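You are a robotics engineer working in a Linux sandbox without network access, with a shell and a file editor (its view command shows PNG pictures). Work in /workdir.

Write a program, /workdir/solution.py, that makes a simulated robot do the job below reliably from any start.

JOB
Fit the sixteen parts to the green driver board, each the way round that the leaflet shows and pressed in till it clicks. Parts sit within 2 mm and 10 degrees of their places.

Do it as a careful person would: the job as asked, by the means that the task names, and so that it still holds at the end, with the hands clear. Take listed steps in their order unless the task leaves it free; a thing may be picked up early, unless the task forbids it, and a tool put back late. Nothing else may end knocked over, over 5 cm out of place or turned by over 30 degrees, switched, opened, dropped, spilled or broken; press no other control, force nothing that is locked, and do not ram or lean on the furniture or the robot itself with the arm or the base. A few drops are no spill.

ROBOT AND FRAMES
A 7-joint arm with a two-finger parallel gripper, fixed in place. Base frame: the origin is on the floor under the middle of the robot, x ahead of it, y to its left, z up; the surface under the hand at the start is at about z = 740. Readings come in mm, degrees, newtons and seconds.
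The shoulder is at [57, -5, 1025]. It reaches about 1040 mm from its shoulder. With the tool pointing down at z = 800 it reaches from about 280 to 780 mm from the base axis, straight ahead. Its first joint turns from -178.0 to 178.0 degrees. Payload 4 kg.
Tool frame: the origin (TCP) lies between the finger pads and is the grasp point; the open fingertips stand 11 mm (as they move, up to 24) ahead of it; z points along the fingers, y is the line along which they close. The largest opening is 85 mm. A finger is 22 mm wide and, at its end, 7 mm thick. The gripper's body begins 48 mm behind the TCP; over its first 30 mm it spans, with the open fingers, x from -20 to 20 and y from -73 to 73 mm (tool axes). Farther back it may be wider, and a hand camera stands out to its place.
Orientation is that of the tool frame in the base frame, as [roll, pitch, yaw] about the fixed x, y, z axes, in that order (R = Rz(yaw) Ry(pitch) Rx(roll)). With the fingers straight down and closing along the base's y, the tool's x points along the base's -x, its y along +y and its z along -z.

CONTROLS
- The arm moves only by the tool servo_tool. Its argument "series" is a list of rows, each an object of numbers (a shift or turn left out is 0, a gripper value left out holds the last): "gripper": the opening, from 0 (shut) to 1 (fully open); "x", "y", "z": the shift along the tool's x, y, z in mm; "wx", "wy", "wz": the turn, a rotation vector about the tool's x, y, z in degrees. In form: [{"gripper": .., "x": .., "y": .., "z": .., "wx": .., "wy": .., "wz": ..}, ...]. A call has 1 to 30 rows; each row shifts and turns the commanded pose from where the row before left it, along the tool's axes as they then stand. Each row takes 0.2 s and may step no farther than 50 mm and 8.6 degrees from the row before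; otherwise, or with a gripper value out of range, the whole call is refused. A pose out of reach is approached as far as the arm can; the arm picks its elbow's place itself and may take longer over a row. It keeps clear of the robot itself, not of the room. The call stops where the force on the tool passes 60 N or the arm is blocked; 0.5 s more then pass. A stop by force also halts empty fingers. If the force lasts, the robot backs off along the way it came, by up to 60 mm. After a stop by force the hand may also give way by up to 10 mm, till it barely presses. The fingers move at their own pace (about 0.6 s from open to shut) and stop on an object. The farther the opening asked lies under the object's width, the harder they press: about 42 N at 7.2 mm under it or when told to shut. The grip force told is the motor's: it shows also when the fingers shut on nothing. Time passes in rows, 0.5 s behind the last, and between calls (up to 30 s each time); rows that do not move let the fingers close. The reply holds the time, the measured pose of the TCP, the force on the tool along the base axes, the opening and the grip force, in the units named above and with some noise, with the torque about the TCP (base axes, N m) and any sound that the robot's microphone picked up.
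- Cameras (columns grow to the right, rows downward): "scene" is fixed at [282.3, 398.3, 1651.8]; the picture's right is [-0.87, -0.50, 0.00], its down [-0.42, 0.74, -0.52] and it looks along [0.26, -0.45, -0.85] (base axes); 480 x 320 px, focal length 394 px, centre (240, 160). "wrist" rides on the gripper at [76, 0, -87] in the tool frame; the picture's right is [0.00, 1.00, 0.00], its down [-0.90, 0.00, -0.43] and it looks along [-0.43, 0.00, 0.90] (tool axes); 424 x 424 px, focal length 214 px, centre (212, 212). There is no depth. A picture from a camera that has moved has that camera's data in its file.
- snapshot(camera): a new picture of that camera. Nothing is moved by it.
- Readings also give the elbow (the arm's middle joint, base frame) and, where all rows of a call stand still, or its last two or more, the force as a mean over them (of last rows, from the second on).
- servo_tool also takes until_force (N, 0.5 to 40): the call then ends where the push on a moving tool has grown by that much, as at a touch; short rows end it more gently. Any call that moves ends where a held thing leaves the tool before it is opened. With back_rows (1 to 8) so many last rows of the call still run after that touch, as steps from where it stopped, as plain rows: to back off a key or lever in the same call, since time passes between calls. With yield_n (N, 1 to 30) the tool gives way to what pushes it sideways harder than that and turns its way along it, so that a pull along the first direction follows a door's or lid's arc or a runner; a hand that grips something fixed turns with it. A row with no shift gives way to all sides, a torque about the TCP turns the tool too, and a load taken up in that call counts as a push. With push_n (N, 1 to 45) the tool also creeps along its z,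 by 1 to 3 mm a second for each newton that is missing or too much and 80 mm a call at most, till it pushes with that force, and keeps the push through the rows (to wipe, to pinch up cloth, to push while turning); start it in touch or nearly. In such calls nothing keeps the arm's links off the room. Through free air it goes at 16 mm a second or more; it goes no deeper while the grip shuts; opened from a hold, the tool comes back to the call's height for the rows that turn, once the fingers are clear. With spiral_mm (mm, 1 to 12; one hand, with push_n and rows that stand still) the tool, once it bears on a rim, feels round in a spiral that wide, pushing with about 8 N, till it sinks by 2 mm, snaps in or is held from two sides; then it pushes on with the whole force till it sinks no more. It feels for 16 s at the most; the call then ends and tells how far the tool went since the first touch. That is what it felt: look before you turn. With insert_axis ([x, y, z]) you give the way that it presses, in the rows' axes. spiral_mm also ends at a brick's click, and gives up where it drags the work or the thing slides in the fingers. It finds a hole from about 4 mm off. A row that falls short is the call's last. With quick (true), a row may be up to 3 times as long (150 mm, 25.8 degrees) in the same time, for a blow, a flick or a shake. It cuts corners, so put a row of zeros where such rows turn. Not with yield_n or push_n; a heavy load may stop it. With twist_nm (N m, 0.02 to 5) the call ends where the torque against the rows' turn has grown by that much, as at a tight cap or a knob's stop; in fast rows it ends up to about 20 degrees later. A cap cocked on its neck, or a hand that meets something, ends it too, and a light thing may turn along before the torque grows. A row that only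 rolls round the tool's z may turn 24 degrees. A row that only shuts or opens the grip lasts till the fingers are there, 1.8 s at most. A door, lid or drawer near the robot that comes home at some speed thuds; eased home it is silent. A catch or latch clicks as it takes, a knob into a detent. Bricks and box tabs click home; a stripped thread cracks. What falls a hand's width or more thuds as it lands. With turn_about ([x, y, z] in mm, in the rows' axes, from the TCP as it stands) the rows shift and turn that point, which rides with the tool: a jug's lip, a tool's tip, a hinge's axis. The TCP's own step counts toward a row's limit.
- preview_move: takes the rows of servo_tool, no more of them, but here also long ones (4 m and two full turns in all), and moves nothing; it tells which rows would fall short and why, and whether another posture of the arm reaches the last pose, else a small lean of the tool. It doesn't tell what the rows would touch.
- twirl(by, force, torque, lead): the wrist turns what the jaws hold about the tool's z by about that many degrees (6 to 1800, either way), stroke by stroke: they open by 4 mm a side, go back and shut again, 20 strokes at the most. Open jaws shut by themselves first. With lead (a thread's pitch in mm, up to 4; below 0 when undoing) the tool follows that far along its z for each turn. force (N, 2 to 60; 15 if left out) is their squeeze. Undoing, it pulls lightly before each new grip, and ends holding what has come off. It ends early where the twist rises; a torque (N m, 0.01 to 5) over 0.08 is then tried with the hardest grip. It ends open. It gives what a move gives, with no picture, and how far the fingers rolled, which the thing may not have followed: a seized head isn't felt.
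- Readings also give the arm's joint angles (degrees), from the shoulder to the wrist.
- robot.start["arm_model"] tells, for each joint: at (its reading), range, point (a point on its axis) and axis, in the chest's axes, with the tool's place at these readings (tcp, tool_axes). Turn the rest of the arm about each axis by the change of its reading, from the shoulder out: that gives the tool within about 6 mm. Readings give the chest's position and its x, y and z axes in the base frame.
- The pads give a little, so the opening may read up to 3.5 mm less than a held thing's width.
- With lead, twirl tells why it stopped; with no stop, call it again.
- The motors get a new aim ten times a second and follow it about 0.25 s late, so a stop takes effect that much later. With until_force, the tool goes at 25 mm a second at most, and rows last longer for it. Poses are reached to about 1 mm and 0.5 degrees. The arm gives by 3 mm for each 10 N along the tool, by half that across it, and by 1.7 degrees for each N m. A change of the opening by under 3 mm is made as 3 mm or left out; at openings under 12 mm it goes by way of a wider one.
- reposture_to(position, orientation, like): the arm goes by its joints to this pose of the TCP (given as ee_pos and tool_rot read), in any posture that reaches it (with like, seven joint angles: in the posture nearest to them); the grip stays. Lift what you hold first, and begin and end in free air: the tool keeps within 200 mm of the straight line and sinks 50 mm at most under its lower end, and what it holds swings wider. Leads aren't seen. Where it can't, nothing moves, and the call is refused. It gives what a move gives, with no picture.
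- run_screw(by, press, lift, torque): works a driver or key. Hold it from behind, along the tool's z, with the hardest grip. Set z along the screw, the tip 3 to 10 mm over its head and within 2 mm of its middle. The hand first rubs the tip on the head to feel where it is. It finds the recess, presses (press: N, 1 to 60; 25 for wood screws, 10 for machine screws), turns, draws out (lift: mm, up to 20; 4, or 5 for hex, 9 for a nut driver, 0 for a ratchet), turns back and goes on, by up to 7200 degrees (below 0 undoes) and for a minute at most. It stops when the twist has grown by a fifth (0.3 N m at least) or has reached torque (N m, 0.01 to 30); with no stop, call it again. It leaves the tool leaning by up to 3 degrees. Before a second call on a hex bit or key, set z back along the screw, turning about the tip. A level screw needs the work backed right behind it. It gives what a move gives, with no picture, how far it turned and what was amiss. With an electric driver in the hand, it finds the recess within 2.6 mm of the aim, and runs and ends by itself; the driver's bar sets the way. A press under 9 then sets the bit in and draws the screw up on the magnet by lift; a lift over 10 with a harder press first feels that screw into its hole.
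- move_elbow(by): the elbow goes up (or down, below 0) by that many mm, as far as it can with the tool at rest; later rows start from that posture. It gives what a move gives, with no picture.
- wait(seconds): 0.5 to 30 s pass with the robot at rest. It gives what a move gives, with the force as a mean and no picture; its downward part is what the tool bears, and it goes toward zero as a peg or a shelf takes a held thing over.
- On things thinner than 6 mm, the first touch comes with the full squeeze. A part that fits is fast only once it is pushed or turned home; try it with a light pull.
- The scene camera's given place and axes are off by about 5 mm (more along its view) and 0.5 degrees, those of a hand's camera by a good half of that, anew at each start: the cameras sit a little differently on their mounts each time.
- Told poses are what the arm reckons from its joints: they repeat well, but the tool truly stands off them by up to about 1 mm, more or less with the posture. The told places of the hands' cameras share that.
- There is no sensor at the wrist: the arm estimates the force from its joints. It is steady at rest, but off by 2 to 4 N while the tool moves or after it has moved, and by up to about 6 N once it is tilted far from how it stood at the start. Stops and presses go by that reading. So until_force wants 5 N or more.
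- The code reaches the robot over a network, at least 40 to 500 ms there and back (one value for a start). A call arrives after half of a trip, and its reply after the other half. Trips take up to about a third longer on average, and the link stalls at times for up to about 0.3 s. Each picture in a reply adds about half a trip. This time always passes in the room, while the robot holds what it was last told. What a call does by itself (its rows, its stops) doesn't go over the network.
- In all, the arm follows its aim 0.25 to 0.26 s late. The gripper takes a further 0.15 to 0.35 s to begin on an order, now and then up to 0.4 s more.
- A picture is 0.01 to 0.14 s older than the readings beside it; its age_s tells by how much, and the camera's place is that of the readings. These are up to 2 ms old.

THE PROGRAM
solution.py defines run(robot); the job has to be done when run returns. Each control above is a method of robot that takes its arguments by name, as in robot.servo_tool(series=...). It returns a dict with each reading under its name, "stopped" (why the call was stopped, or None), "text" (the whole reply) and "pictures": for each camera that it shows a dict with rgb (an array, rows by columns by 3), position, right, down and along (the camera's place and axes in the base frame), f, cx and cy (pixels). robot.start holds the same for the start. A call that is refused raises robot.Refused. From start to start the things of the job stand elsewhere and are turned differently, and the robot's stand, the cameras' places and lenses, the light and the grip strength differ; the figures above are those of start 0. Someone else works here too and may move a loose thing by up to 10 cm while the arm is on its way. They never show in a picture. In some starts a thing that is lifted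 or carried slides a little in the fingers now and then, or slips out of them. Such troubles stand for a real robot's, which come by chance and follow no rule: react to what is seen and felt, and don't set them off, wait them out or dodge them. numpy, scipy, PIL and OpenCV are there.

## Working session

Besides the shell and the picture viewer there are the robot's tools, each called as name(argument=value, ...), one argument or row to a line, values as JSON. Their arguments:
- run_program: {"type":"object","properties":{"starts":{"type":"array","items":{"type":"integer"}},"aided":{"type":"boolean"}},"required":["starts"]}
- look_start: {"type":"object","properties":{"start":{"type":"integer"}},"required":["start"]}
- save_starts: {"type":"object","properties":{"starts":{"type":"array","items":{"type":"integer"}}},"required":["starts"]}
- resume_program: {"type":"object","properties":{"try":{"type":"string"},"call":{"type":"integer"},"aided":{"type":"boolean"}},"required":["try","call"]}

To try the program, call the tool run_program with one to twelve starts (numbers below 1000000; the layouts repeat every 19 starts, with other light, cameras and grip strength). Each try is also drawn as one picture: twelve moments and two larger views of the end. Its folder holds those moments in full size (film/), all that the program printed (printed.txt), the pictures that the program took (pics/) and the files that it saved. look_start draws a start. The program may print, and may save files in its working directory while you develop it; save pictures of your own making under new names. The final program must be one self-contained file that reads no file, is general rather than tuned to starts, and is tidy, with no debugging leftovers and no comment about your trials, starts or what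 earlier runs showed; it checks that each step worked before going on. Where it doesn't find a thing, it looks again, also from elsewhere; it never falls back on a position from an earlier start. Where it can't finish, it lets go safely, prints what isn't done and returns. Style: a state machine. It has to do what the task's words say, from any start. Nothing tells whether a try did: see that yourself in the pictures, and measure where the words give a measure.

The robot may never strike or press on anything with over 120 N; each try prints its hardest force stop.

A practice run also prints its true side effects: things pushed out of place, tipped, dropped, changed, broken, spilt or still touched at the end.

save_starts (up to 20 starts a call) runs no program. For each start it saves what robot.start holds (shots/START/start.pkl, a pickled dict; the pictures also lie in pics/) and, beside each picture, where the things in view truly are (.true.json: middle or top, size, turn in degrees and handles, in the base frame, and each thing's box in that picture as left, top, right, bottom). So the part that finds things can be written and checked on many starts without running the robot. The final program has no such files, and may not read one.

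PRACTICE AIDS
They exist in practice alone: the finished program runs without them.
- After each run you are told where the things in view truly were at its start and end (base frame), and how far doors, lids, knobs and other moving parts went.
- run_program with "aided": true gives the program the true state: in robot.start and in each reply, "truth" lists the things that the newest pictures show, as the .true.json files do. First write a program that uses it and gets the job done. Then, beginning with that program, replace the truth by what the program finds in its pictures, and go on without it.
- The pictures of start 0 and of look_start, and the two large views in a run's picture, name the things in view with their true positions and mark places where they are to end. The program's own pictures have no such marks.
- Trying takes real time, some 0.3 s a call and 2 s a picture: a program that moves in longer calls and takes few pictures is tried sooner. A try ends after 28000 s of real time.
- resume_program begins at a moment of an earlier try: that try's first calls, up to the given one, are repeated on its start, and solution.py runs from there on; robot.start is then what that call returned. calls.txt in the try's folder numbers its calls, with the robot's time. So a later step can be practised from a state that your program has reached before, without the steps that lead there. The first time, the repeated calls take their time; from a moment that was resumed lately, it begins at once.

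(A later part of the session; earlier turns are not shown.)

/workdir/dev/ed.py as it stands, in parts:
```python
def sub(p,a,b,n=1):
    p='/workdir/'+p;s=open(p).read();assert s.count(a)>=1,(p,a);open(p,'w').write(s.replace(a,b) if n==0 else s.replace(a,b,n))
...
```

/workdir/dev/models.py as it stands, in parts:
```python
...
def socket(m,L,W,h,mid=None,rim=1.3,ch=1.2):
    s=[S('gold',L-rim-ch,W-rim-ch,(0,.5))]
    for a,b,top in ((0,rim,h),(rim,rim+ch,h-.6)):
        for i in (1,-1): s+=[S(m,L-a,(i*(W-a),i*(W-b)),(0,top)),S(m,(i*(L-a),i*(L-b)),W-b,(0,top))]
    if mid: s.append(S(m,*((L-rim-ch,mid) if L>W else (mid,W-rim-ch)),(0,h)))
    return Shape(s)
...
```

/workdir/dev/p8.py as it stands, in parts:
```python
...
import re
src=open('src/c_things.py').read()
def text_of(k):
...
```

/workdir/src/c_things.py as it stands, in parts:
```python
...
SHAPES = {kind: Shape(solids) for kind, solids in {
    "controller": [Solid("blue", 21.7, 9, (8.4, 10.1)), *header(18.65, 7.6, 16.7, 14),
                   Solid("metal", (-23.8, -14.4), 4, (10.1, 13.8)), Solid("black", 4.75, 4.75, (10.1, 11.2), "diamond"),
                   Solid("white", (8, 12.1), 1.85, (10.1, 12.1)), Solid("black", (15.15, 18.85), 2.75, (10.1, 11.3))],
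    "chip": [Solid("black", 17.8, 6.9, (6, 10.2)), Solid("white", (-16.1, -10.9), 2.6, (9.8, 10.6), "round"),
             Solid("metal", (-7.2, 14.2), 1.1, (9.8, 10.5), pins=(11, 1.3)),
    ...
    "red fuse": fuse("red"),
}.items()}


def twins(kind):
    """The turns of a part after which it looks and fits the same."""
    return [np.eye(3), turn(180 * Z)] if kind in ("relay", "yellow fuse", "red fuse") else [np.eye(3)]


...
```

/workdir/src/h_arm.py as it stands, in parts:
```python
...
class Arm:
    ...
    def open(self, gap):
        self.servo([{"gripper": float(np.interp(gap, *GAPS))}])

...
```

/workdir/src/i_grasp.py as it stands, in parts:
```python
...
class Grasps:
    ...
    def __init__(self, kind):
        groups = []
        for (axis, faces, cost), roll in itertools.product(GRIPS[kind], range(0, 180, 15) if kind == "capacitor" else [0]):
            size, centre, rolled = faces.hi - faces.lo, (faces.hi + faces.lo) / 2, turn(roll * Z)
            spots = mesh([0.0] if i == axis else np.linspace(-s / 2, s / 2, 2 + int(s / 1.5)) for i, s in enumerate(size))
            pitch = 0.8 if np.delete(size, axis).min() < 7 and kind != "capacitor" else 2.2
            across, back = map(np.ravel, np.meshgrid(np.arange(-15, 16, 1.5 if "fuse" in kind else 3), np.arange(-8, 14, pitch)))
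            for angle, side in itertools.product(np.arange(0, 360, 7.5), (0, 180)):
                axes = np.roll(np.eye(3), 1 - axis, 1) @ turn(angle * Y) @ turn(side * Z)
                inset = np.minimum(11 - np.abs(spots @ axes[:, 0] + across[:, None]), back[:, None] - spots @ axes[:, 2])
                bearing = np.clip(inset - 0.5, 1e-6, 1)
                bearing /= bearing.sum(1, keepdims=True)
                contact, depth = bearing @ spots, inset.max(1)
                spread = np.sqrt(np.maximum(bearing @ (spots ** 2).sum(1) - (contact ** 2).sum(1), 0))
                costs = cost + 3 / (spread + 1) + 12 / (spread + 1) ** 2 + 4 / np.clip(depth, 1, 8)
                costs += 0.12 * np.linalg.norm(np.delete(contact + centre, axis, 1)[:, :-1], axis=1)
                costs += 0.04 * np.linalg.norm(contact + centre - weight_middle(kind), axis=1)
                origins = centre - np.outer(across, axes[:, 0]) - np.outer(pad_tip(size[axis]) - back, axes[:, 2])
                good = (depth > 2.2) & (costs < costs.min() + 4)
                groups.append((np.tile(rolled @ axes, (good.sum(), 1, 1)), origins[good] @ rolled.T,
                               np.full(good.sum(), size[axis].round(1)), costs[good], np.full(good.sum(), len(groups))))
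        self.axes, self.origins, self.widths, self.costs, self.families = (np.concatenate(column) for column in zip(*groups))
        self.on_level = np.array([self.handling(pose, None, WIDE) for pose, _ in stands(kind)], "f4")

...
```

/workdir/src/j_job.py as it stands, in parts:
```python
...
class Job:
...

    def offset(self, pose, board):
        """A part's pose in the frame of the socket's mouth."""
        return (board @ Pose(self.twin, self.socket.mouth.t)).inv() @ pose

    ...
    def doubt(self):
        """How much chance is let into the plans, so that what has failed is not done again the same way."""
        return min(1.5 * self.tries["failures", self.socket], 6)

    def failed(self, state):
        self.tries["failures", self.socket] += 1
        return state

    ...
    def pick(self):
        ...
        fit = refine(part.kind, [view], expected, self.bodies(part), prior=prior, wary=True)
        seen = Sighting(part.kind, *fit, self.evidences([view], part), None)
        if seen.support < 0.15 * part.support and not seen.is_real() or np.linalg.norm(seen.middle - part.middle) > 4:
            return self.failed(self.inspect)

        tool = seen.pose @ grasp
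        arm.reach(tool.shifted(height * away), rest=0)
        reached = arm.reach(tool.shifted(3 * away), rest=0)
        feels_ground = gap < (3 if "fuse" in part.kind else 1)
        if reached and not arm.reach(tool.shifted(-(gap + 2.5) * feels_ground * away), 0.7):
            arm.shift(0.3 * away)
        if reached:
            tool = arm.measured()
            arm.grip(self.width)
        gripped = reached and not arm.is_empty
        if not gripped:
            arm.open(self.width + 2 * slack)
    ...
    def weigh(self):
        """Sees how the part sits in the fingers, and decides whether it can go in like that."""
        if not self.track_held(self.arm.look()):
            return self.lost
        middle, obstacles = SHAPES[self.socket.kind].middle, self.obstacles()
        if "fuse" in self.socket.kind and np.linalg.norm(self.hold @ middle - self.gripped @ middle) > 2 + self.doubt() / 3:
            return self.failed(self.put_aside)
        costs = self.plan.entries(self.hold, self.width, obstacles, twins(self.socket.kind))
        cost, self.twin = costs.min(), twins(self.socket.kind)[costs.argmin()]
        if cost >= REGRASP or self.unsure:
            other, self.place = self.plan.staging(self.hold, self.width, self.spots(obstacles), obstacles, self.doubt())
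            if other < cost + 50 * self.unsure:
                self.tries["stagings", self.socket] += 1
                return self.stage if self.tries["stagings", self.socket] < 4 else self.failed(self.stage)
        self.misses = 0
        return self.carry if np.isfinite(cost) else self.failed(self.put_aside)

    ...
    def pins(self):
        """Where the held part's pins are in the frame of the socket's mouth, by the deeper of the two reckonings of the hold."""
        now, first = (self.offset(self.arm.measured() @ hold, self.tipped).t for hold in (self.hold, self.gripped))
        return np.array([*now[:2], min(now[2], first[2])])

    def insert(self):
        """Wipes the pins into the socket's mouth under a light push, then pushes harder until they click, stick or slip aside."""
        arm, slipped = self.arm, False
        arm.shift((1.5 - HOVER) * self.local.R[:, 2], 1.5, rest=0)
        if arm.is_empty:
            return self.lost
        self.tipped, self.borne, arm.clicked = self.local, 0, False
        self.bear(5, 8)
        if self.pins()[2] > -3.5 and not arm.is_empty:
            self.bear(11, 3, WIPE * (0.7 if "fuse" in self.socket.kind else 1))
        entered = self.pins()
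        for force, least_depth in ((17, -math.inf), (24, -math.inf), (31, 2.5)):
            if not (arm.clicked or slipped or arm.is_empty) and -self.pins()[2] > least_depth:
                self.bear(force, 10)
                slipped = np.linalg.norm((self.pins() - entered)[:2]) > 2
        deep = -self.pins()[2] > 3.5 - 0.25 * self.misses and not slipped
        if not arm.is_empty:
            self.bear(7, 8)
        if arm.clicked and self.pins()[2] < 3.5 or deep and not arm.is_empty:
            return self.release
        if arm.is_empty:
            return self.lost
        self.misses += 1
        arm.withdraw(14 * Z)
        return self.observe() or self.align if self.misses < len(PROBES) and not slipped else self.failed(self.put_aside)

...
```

```bash
cd /workdir && cat > /tmp/e3.py <<'E'
exec(open('dev/ed.py').read())
J='src/j_job.py'
sub(J,'''        middle, obstacles = SHAPES[self.socket.kind].middle, self.obstacles()
        if "fuse" in self.socket.kind and np.linalg.norm(self.hold @ middle - self.gripped @ middle) > 2 + self.doubt() / 3:
            return self.failed(self.put_aside)
''','''        if self.socket.kind in FUSES and self.sits_badly():
            return self.failed(self.put_aside)
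        obstacles = self.obstacles()
''')
sub(J,'''    def offset(self, pose, board):''','''    def sits_badly(self):
        """Whether a fuse, which has little hold between the pads, has slid in them or is jammed from corner to corner."""
        shape = SHAPES[self.socket.kind]
        moved = np.linalg.norm(self.hold @ shape.middle - self.gripped @ shape.middle)
        return moved > 2 + self.doubt() / 3 or self.arm.gap > 2 * shape.hi[0] + 0.9 + self.doubt() / 15

    def offset(self, pose, board):''')
sub(J,'''        deep = -self.pins()[2] > 3.5 - 0.25 * self.misses and not slipped
''','''        stands_alone = -self.pins()[2] > 3.5 - 0.25 * self.misses and not slipped and self.socket.kind not in FUSES
''')
sub(J,'or deep and not arm.is_empty','or stands_alone and not arm.is_empty')
sub(J,'"fuse" in part.kind','part.kind in FUSES')
sub(J,'"fuse" in self.socket.kind','self.socket.kind in FUSES')
sub('src/i_grasp.py','"fuse" in kind','kind in FUSES')
sub('src/c_things.py','kind in ("relay", "yellow fuse", "red fuse")','kind in ("relay", *FUSES)')
sub('src/c_things.py','''}.items()}
''','''}.items()}
FUSES = ("yellow fuse", "red fuse")
''')
E
python3 /tmp/e3.py; grep -n '"fuse"' src/*.py; awk 'length>135' src/*.py; dev/build.sh final; python3 -c "
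import cv2;im=cv2.imread('/workdir/runs/033_start62/film.png');cv2.imwrite('/tmp/l.png',im[600:])"
```

```text
2456 solution.py
```

View /tmp/l.png

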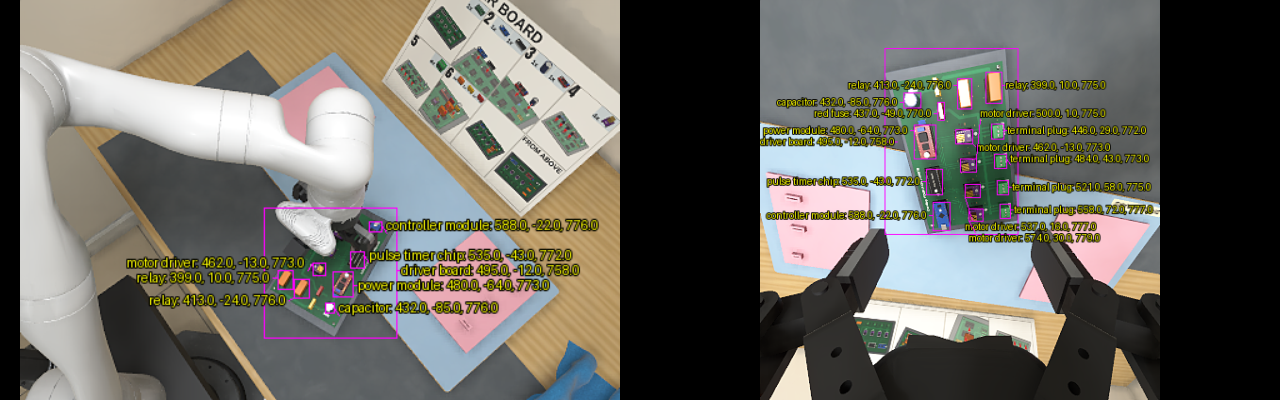

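```bash
cd /workdir && mkdir -p bak/034 && cp src/*.py bak/034/ && cp solution.py bak/034/solution.txt && md5sum solution.py
```

```text
910fe347f1f438492d41e93a61aa3cc9  solution.py
```

run_program(
  starts=[100,101,102,103,104,105,106,107],
)

```text
start 100: the program ran to its end; ended at 1605 s after 984 calls; force stops 0; side effects: none; picture: runs/034_start100/film.png
truly, at the start (base frame, mm): driver board middle [494.0, -11.0, 758.0], turned -159.0 degrees; controller module middle [666.0, 207.0, 762.0], turned 2.0 degrees; pulse timer chip middle [762.0, 300.0, 760.0], turned -41.0 degrees; power module middle [764.0, -93.0, 759.0], turned 44.0 degrees; capacitor middle [773.0, -214.0, 760.0], turned 81.0 degrees; motor driver middle [650.0, 165.0, 759.0], turned 76.0 degrees; terminal plug middle [589.0, 180.0, 765.0], turned 51.0 degrees; motor driver middle [639.0, 400.0, 747.0], turned -34.0 degrees; terminal plug middle [589.0, 211.0, 765.0], turned 92.0 degrees; motor driver middle [524.0, 197.0, 759.0], turned 143.0 degrees; terminal plug middle [474.0, 191.0, 750.0], turned -67.0 degrees; motor driver middle [566.0, 332.0, 765.0], turned -140.0 degrees; terminal plug middle [530.0, 295.0, 759.0], turned 89.0 degrees; relay middle [694.0, -85.0, 765.0], turned 147.0 degrees; red fuse middle [617.0, -229.0, 757.0], turned -157.0 degrees; relay middle [651.0, -303.0, 771.0], turned -80.0 degrees
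truly, at the end (base frame, mm): driver board middle [494.0, -10.0, 758.0], turned -159.0 degrees; controller module middle [587.0, -20.0, 777.0], turned -159.0 degrees; pulse timer chip middle [534.0, -41.0, 771.0], turned -158.0 degrees; power module middle [480.0, -62.0, 773.0], turned -158.0 degrees; capacitor middle [432.0, -83.0, 776.0], turned -164.0 degrees; motor driver middle [536.0, 18.0, 777.0], turned -158.0 degrees; terminal plug middle [519.0, 60.0, 775.0], turned -158.0 degrees; motor driver middle [461.0, -11.0, 773.0], turned -159.0 degrees; terminal plug middle [483.0, 45.0, 773.0], turned -158.0 degrees; motor driver middle [573.0, 32.0, 779.0], turned -158.0 degrees; terminal plug middle [557.0, 74.0, 777.0], turned -159.0 degrees; motor driver middle [499.0, 3.0, 775.0], turned -159.0 degrees; terminal plug middle [445.0, 31.0, 772.0], turned -158.0 degrees; relay middle [412.0, -22.0, 777.0], turned -158.0 degrees; red fuse middle [436.0, -47.0, 770.0], turned 21.0 degrees; relay middle [399.0, 11.0, 776.0], turned -158.0 degrees
All sixteen parts are fitted.

start 101: the program ran to its end; ended at 2213 s after 1389 calls; force stops 0; side effects: none; picture: runs/034_start101/film.png
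truly, at the start (base frame, mm): driver board middle [566.0, 58.0, 760.0], turned 20.0 degrees; controller module middle [771.0, 146.0, 756.0], turned 155.0 degrees; pulse timer chip middle [664.0, 400.0, 745.0], turned 131.0 degrees; power module middle [756.0, 33.0, 759.0], turned 34.0 degrees; capacitor middle [617.0, -91.0, 757.0], turned 85.0 degrees; motor driver middle [842.0, 204.0, 747.0], turned -165.0 degrees; terminal plug middle [661.0, 258.0, 765.0], turned 86.0 degrees; motor driver middle [790.0, 250.0, 759.0], turned -79.0 degrees; terminal plug middle [630.0, 277.0, 765.0], turned 154.0 degrees; motor driver middle [510.0, 200.0, 759.0], turned 86.0 degrees; terminal plug middle [579.0, 351.0, 759.0], turned 76.0 degrees; motor driver middle [532.0, 313.0, 762.0], turned 102.0 degrees; terminal plug middle [521.0, 258.0, 759.0], turned -163.0 degrees; relay middle [676.0, -128.0, 765.0], turned -58.0 degrees; red fuse middle [514.0, -146.0, 751.0], turned 26.0 degrees; relay middle [528.0, -226.0, 765.0], turned -124.0 degrees
truly, at the end (base frame, mm): driver board middle [567.0, 58.0, 760.0], turned 20.0 degrees; controller module middle [474.0, 72.0, 771.0], turned 20.0 degrees; pulse timer chip middle [528.0, 91.0, 770.0], turned 20.0 degrees; power module middle [582.0, 110.0, 777.0], turned 19.0 degrees; capacitor middle [630.0, 130.0, 781.0], turned 16.0 degrees; motor driver middle [598.0, 59.0, 777.0], turned 20.0 degrees; terminal plug middle [501.0, -24.0, 774.0], turned 19.0 degrees; motor driver middle [560.0, 45.0, 776.0], turned 20.0 degrees; terminal plug middle [576.0, 3.0, 775.0], turned 20.0 degrees; motor driver middle [485.0, 18.0, 775.0], turned 19.0 degrees; terminal plug middle [613.0, 16.0, 776.0], turned 19.0 degrees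; motor driver middle [523.0, 32.0, 775.0], turned 20.0 degrees; terminal plug middle [538.0, -10.0, 775.0], turned 20.0 degrees; relay middle [648.0, 68.0, 783.0], turned 20.0 degrees; red fuse middle [624.0, 94.0, 775.0], turned -160.0 degrees; relay middle [660.0, 34.0, 783.0], turned 19.0 degrees
All sixteen parts are fitted.

start 102: the program ran to its end; ended at 1635 s after 1027 calls; force stops 0; side effects: none; picture: runs/034_start102/film.png
truly, at the start (base frame, mm): driver board middle [590.0, 88.0, 761.0], turned 24.0 degrees; controller module middle [663.0, 280.0, 762.0], turned -65.0 degrees; pulse timer chip middle [658.0, 429.0, 750.0], turned -86.0 degrees; power module middle [743.0, -79.0, 759.0], turned 3.0 degrees; capacitor middle [729.0, -276.0, 757.0], turned 180.0 degrees; motor driver middle [782.0, 207.0, 759.0], turned -126.0 degrees; terminal plug middle [783.0, 337.0, 755.0], turned 95.0 degrees; motor driver middle [715.0, 398.0, 763.0], turned -172.0 degrees; terminal plug middle [570.0, 328.0, 765.0], turned -123.0 degrees; motor driver middle [487.0, 364.0, 747.0], turned -120.0 degrees; terminal plug middle [473.0, 300.0, 750.0], turned -107.0 degrees; motor driver middle [620.0, 408.0, 759.0], turned -53.0 degrees; terminal plug middle [524.0, 379.0, 759.0], turned -173.0 degrees; relay middle [761.0, 1.0, 765.0], turned -69.0 degrees; red fuse middle [521.0, -126.0, 751.0], turned -90.0 degrees; relay middle [646.0, -230.0, 771.0], turned 7.0 degrees
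truly, at the end (base frame, mm): driver board middle [590.0, 88.0, 761.0], turned 24.0 degrees; controller module middle [497.0, 95.0, 774.0], turned 23.0 degrees; pulse timer chip middle [549.0, 118.0, 773.0], turned 24.0 degrees; power module middle [602.0, 141.0, 777.0], turned 23.0 degrees; capacitor middle [648.0, 164.0, 782.0], turned 24.0 degrees; motor driver middle [512.0, 43.0, 777.0], turned 24.0 degrees; terminal plug middle [640.0, 50.0, 776.0], turned 24.0 degrees; motor driver middle [622.0, 91.0, 777.0], turned 23.0 degrees; terminal plug middle [530.0, 2.0, 777.0], turned 24.0 degrees; motor driver middle [548.0, 59.0, 777.0], turned 23.0 degrees; terminal plug middle [567.0, 18.0, 776.0], turned 24.0 degrees; motor driver middle [585.0, 75.0, 777.0], turned 23.0 degrees; terminal plug middle [603.0, 34.0, 776.0], turned 24.0 degrees; relay middle [671.0, 104.0, 784.0], turned 23.0 degrees; red fuse middle [645.0, 127.0, 776.0], turned -159.0 degrees; relay middle [685.0, 70.0, 783.0], turned -156.0 degrees
All sixteen parts are fitted.

start 103: the program ran to its end; ended at 1681 s after 1159 calls; force stops 0; side effects: none; picture: runs/034_start103/film.png
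truly, at the start (base frame, mm): driver board middle [597.0, -60.0, 760.0], turned 180.0 degrees; controller module middle [757.0, 51.0, 756.0], turned -165.0 degrees; pulse timer chip middle [640.0, 63.0, 754.0], turned 172.0 degrees; power module middle [767.0, -61.0, 759.0], turned -139.0 degrees; capacitor middle [480.0, -268.0, 748.0], turned 176.0 degrees; motor driver middle [831.0, 92.0, 747.0], turned 179.0 degrees; terminal plug middle [565.0, 163.0, 759.0], turned 143.0 degrees; motor driver middle [797.0, 308.0, 759.0], turned -72.0 degrees; terminal plug middle [604.0, 286.0, 765.0], turned 79.0 degrees; motor driver middle [590.0, 198.0, 765.0], turned -68.0 degrees; terminal plug middle [571.0, 301.0, 765.0], turned 146.0 degrees; motor driver middle [531.0, 287.0, 759.0], turned -106.0 degrees; terminal plug middle [577.0, 359.0, 759.0], turned -7.0 degrees; relay middle [756.0, -162.0, 771.0], turned -1.0 degrees; red fuse middle [568.0, -174.0, 751.0], turned -115.0 degrees; relay middle [629.0, -354.0, 746.0], turned 11.0 degrees
truly, at the end (base frame, mm): driver board middle [597.0, -59.0, 760.0], turned 180.0 degrees; controller module middle [680.0, -104.0, 774.0], turned 180.0 degrees; pulse timer chip middle [623.0, -103.0, 772.0], turned 180.0 degrees; power module middle [565.0, -103.0, 775.0], turned 179.0 degrees; capacitor middle [512.0, -105.0, 780.0], turned 180.0 degrees; motor driver middle [647.0, -50.0, 777.0], turned 179.0 degrees; terminal plug middle [687.0, -5.0, 776.0], turned 180.0 degrees; motor driver middle [567.0, -49.0, 776.0], turned -180.0 degrees; terminal plug middle [647.0, -5.0, 776.0], turned 180.0 degrees; motor driver middle [687.0, -50.0, 777.0], turned 180.0 degrees; terminal plug middle [608.0, -5.0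, 775.0], turned 180.0 degrees; motor driver middle [607.0, -49.0, 776.0], turned 180.0 degrees; terminal plug middle [567.0, -4.0, 775.0], turned -180.0 degrees; relay middle [517.0, -41.0, 781.0], turned -1.0 degrees; red fuse middle [531.0, -73.0, 774.0], turned 0.0 degrees; relay middle [517.0, -5.0, 781.0], turned 1.0 degrees
All sixteen parts are fitted.

start 104: the program ran to its end; ended at 3751 s after 2171 calls; force stops 0; side effects: none; picture: runs/034_start104/film.png
truly, at the start (base frame, mm): driver board middle [620.0, 142.0, 761.0], turned -14.0 degrees; controller module middle [729.0, 318.0, 759.0], turned 177.0 degrees; pulse timer chip middle [789.0, 414.0, 754.0], turned 124.0 degrees; power module middle [774.0, -38.0, 763.0], turned -9.0 degrees; capacitor middle [520.0, -62.0, 757.0], turned -153.0 degrees; motor driver middle [788.0, 311.0, 759.0], turned 158.0 degrees; terminal plug middle [637.0, 302.0, 757.0], turned 108.0 degrees; motor driver middle [799.0, 545.0, 747.0], turned 61.0 degrees; terminal plug middle [560.0, 505.0, 757.0], turned -85.0 degrees; motor driver middle [516.0, 462.0, 759.0], turned -44.0 degrees; terminal plug middle [617.0, 403.0, 765.0], turned 37.0 degrees; motor driver middle [620.0, 443.0, 765.0], turned 97.0 degrees; terminal plug middle [482.0, 348.0, 750.0], turned 172.0 degrees; relay middle [790.0, 64.0, 765.0], turned -175.0 degrees; red fuse middle [583.0, -9.0, 757.0], turned -57.0 degrees; relay middle [574.0, -214.0, 746.0], turned -122.0 degrees
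truly, at the end (base frame, mm): driver board middle [620.0, 142.0, 761.0], turned -14.0 degrees; controller module middle [406.0, 357.0, 746.0], turned 165.0 degrees; pulse timer chip middle [605.0, 192.0, 772.0], turned -14.0 degrees; power module middle [662.0, 177.0, 778.0], turned -14.0 degrees; capacitor middle [713.0, 166.0, 782.0], turned -18.0 degrees; motor driver middle [530.0, 155.0, 777.0], turned -14.0 degrees; terminal plug middle [519.0, 111.0, 777.0], turned -14.0 degrees; motor driver middle [646.0, 126.0, 777.0], turned -14.0 degrees; terminal plug middle [636.0, 82.0, 776.0], turned -14.0 degrees; motor driver middle [608.0, 135.0, 777.0], turned -14.0 degrees; terminal plug middle [596.0, 92.0, 776.0], turned -15.0 degrees; motor driver middle [569.0, 145.0, 777.0], turned -14.0 degrees; terminal plug middle [558.0, 102.0, 776.0], turned -14.0 degrees; relay middle [693.0, 105.0, 783.0], turned 166.0 degrees; red fuse middle [687.0, 140.0, 776.0], turned 166.0 degrees; relay middle [685.0, 70.0, 783.0], turned -14.0 degrees
The controller has left the fingers.
Not fitted: controller.

start 105: the program ran to its end; ended at 1635 s after 1107 calls; force stops 0; side effects: none; picture: runs/034_start105/film.png
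truly, at the start (base frame, mm): driver board middle [587.0, -12.0, 760.0], turned -166.0 degrees; controller module middle [740.0, 166.0, 762.0], turned -84.0 degrees; pulse timer chip middle [649.0, 254.0, 760.0], turned -83.0 degrees; power module middle [749.0, -245.0, 765.0], turned 0.0 degrees; capacitor middle [658.0, -322.0, 763.0], turned 24.0 degrees; motor driver middle [794.0, 163.0, 759.0], turned 107.0 degrees; terminal plug middle [778.0, 194.0, 759.0], turned 168.0 degrees; motor driver middle [705.0, 309.0, 759.0], turned 141.0 degrees; terminal plug middle [597.0, 285.0, 765.0], turned 21.0 degrees; motor driver middle [598.0, 159.0, 765.0], turned -16.0 degrees; terminal plug middle [505.0, 157.0, 759.0], turned -133.0 degrees; motor driver middle [474.0, 221.0, 750.0], turned 170.0 degrees; terminal plug middle [523.0, 204.0, 759.0], turned 43.0 degrees; relay middle [793.0, 63.0, 765.0], turned 25.0 degrees; red fuse middle [644.0, -336.0, 757.0], turned 119.0 degrees; relay middle [630.0, -187.0, 765.0], turned -15.0 degrees
truly, at the end (base frame, mm): driver board middle [587.0, -12.0, 760.0], turned -166.0 degrees; controller module middle [677.0, -34.0, 774.0], turned -166.0 degrees; pulse timer chip middle [623.0, -48.0, 771.0], turned -166.0 degrees; power module middle [566.0, -62.0, 776.0], turned -166.0 degrees; capacitor middle [516.0, -77.0, 780.0], turned -164.0 degrees; motor driver middle [633.0, 10.0, 777.0], turned -166.0 degrees; terminal plug middle [622.0, 54.0, 776.0], turned -165.0 degrees; motor driver middle [555.0, -9.0, 776.0], turned -166.0 degrees; terminal plug middle [544.0, 34.0, 775.0], turned -166.0 degrees; motor driver middle [671.0, 20.0, 777.0], turned -167.0 degrees; terminal plug middle [660.0, 63.0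, 776.0], turned -166.0 degrees; motor driver middle [594.0, 0.0, 776.0], turned -166.0 degrees; terminal plug middle [583.0, 44.0, 775.0], turned -166.0 degrees; relay middle [496.0, 21.0, 781.0], turned -166.0 degrees; red fuse middle [525.0, -42.0, 774.0], turned 14.0 degrees; relay middle [504.0, -14.0, 781.0], turned 14.0 degrees
The red fuse has left the fingers.
All sixteen parts are fitted.

start 106: the program ran to its end; ended at 1683 s after 1139 calls; force stops 0; side effects: none; picture: runs/034_start106/film.png
truly, at the start (base frame, mm): driver board middle [590.0, 86.0, 761.0], turned -90.0 degrees; controller module middle [773.0, 16.0, 756.0], turned 93.0 degrees; pulse timer chip middle [696.0, 295.0, 760.0], turned 168.0 degrees; power module middle [770.0, -80.0, 759.0], turned 9.0 degrees; capacitor middle [828.0, -280.0, 748.0], turned 177.0 degrees; motor driver middle [735.0, 12.0, 759.0], turned -17.0 degrees; terminal plug middle [640.0, 234.0, 765.0], turned -115.0 degrees; motor driver middle [792.0, 378.0, 759.0], turned -149.0 degrees; terminal plug middle [593.0, 407.0, 755.0], turned 0.0 degrees; motor driver middle [527.0, 258.0, 759.0], turned -144.0 degrees; terminal plug middle [614.0, 457.0, 750.0], turned 133.0 degrees; motor driver middle [440.0, 321.0, 747.0], turned 118.0 degrees; terminal plug middle [615.0, 316.0, 765.0], turned -180.0 degrees; relay middle [705.0, 60.0, 765.0], turned -125.0 degrees; red fuse middle [703.0, -256.0, 758.0], turned 0.0 degrees; relay middle [529.0, -119.0, 765.0], turned -90.0 degrees
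truly, at the end (base frame, mm): driver board middle [590.0, 86.0, 761.0], turned -90.0 degrees; controller module middle [634.0, 169.0, 775.0], turned -90.0 degrees; pulse timer chip middle [634.0, 112.0, 773.0], turned -89.0 degrees; power module middle [634.0, 54.0, 778.0], turned -90.0 degrees; capacitor middle [637.0, 2.0, 782.0], turned -91.0 degrees; motor driver middle [580.0, 176.0, 777.0], turned -90.0 degrees; terminal plug middle [535.0, 175.0, 776.0], turned -90.0 degrees; motor driver middle [580.0, 56.0, 777.0], turned -91.0 degrees; terminal plug middle [535.0, 96.0, 777.0], turned -90.0 degrees; motor driver middle [580.0, 136.0, 777.0], turned -90.0 degrees; terminal plug middle [536.0, 55.0, 776.0], turned -90.0 degrees; motor driver middle [580.0, 96.0, 777.0], turned -92.0 degrees; terminal plug middle [535.0, 135.0, 776.0], turned -90.0 degrees; relay middle [572.0, 5.0, 783.0], turned 90.0 degrees; red fuse middle [605.0, 19.0, 776.0], turned 90.0 degrees; relay middle [537.0, 5.0, 783.0], turned 90.0 degrees
All sixteen parts are fitted.

start 107: the program ran to its end; ended at 1700 s after 1041 calls; force stops 0; side effects: none; picture: runs/034_start107/film.png
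truly, at the start (base frame, mm): driver board middle [523.0, -54.0, 761.0], turned 68.0 degrees; controller module middle [779.0, 160.0, 759.0], turned 47.0 degrees; pulse timer chip middle [813.0, 307.0, 751.0], turned -170.0 degrees; power module middle [766.0, -127.0, 759.0], turned -150.0 degrees; capacitor middle [541.0, -332.0, 757.0], turned -113.0 degrees; motor driver middle [747.0, 3.0, 759.0], turned -174.0 degrees; terminal plug middle [798.0, 258.0, 759.0], turned 101.0 degrees; motor driver middle [719.0, 208.0, 765.0], turned 108.0 degrees; terminal plug middle [619.0, 222.0, 765.0], turned -28.0 degrees; motor driver middle [584.0, 264.0, 765.0], turned 43.0 degrees; terminal plug middle [480.0, 166.0, 750.0], turned 9.0 degrees; motor driver middle [512.0, 276.0, 759.0], turned -49.0 degrees; terminal plug middle [587.0, 155.0, 765.0], turned 18.0 degrees; relay middle [710.0, -169.0, 765.0], turned 61.0 degrees; red fuse middle [538.0, -263.0, 751.0], turned -11.0 degrees; relay middle [603.0, -244.0, 771.0], turned 65.0 degrees
truly, at the end (base frame, mm): driver board middle [523.0, -55.0, 761.0], turned 68.0 degrees; controller module middle [452.0, -116.0, 774.0], turned 68.0 degrees; pulse timer chip middle [473.0, -63.0, 772.0], turned 68.0 degrees; power module middle [494.0, -9.0, 777.0], turned 68.0 degrees; capacitor middle [512.0, 39.0, 782.0], turned 69.0 degrees; motor driver middle [499.0, -143.0, 777.0], turned 69.0 degrees; terminal plug middle [586.0, -48.0, 776.0], turned 69.0 degrees; motor driver middle [514.0, -106.0, 777.0], turned 69.0 degrees; terminal plug middle [571.0, -85.0, 776.0], turned 68.0 degrees; motor driver middle [529.0, -68.0, 777.0], turned 68.0 degrees; terminal plug middle [556.0, -123.0, 776.0], turned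 68.0 degrees; motor driver middle [544.0, -31.0, 777.0], turned 68.0 degrees; terminal plug middle [541.0, -160.0, 776.0], turned 68.0 degrees; relay middle [570.0, 12.0, 783.0], turned -112.0 degrees; red fuse middle [535.0, 11.0, 776.0], turned -112.0 degrees; relay middle [603.0, -1.0, 783.0], turned -112.0 degrees
All sixteen parts are fitted.
```

```bash
cd /workdir && ls runs | tail -20 && cat runs/034_start104/printed.txt | tail -30 && wc -l runs/034_start104/calls.txt && ls runs/034_start104/pics | wc -l
```

```text
032_start41
032_start43
032_start50
032_start52
033_start42
033_start44
033_start47
033_start53
033_start55
033_start59
033_start62
033_start71
034_start100
034_start101
034_start102
034_start103
034_start104
034_start105
034_start106
034_start107
The controller has left the fingers.
Not fitted: controller.
2171 runs/034_start104/calls.txt
1158
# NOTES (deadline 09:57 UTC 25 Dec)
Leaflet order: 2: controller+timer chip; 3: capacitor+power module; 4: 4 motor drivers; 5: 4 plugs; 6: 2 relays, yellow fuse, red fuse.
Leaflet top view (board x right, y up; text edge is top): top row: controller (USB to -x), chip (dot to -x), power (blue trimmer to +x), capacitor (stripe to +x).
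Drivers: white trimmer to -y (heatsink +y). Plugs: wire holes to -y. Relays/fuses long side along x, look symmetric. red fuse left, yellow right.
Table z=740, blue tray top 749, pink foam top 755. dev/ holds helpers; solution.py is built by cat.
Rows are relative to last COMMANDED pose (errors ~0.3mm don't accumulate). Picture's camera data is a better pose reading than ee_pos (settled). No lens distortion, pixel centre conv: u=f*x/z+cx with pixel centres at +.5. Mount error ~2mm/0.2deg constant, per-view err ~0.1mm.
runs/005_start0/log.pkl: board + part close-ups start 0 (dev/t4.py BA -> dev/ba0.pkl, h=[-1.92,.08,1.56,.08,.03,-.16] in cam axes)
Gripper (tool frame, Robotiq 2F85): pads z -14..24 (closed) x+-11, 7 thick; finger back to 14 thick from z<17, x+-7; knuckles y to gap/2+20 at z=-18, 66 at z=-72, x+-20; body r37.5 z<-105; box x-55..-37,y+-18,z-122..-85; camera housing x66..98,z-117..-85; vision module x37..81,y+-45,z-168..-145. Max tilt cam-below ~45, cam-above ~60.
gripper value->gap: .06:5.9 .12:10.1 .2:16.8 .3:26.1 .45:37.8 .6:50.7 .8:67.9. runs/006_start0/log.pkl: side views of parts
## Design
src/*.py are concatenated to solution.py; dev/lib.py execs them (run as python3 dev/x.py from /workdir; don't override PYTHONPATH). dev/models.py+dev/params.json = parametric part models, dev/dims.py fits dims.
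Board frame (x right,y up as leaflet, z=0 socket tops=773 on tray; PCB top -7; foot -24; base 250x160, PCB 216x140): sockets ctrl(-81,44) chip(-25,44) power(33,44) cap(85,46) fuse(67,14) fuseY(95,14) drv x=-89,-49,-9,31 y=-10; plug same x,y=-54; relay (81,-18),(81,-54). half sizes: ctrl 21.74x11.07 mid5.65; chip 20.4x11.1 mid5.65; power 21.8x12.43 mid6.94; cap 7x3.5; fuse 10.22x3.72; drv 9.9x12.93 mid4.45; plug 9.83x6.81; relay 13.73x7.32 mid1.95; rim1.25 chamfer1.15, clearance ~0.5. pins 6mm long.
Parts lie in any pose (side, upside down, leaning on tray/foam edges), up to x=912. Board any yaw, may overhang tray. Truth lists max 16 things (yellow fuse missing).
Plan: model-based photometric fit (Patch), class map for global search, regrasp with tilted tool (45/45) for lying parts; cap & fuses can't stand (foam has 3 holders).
IK posture() in src/g_arm.py matches robot to 2deg; reposture_to(like=) works (20deg/s, settles). Servo line lags ~2-3mm at reply when arm is stretched. Keep prints SHORT in runs (tool output echoes them); write logs to files. ~3 min real per 75 pictures.
Tray 700x300 with 2 pink pads fixed; glare can whiten parts. Dataset runs (dev/e5.py, load(dir) in dev/lib.py): runs/007_*, 008_*, 009_*.
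027 ran WITHOUT trace (pure src). A full run takes ~75 min real (4 parallel), ~2300 s sim. Relay/fuse print is on both sides (symmetric, verified).
028: 6 parallel = 47 min (simulator-limited, cpu ~100s each). 4/6; fails: start 3 plug false-fitted 4mm high, start 12 chip + red fuse
029: sound 'pop' = a clicked part came out again (seen on bear(3) with tipping board). Friction drag works for plug on table, NOT on tray/foam. Lying fuse squirts out if pad overlap is shallow -> feel for the ground.
030 (injected drops, dev/h_drop.py): friction drag works on the PCB. Weak: spotting drivers/plugs lying on the PCB. dev/brief.sh RUN = compact log.
031: on-board evidence (PCB clusters) + seek retry; aided full batch
031: 8/8 (start 4 looped in staging -> thorough regrip check + guard). Board weighs ~12.5 N. Capacitor needs roll within 7 deg -> roll probes.
032: 8/8 reviewed OK. Next: tidy, final build, unaided batches (dev/last.py out.png RUN.. = last wrist views)
033: tidied src (docstring, report state); traced aided batch
033: 8/8 aided (47,53,55,59,42,62,44,71)
034: FINAL build unaided starts 100-107 (fuse: never release unclicked, askew rule). Plan: cover 100-118
```

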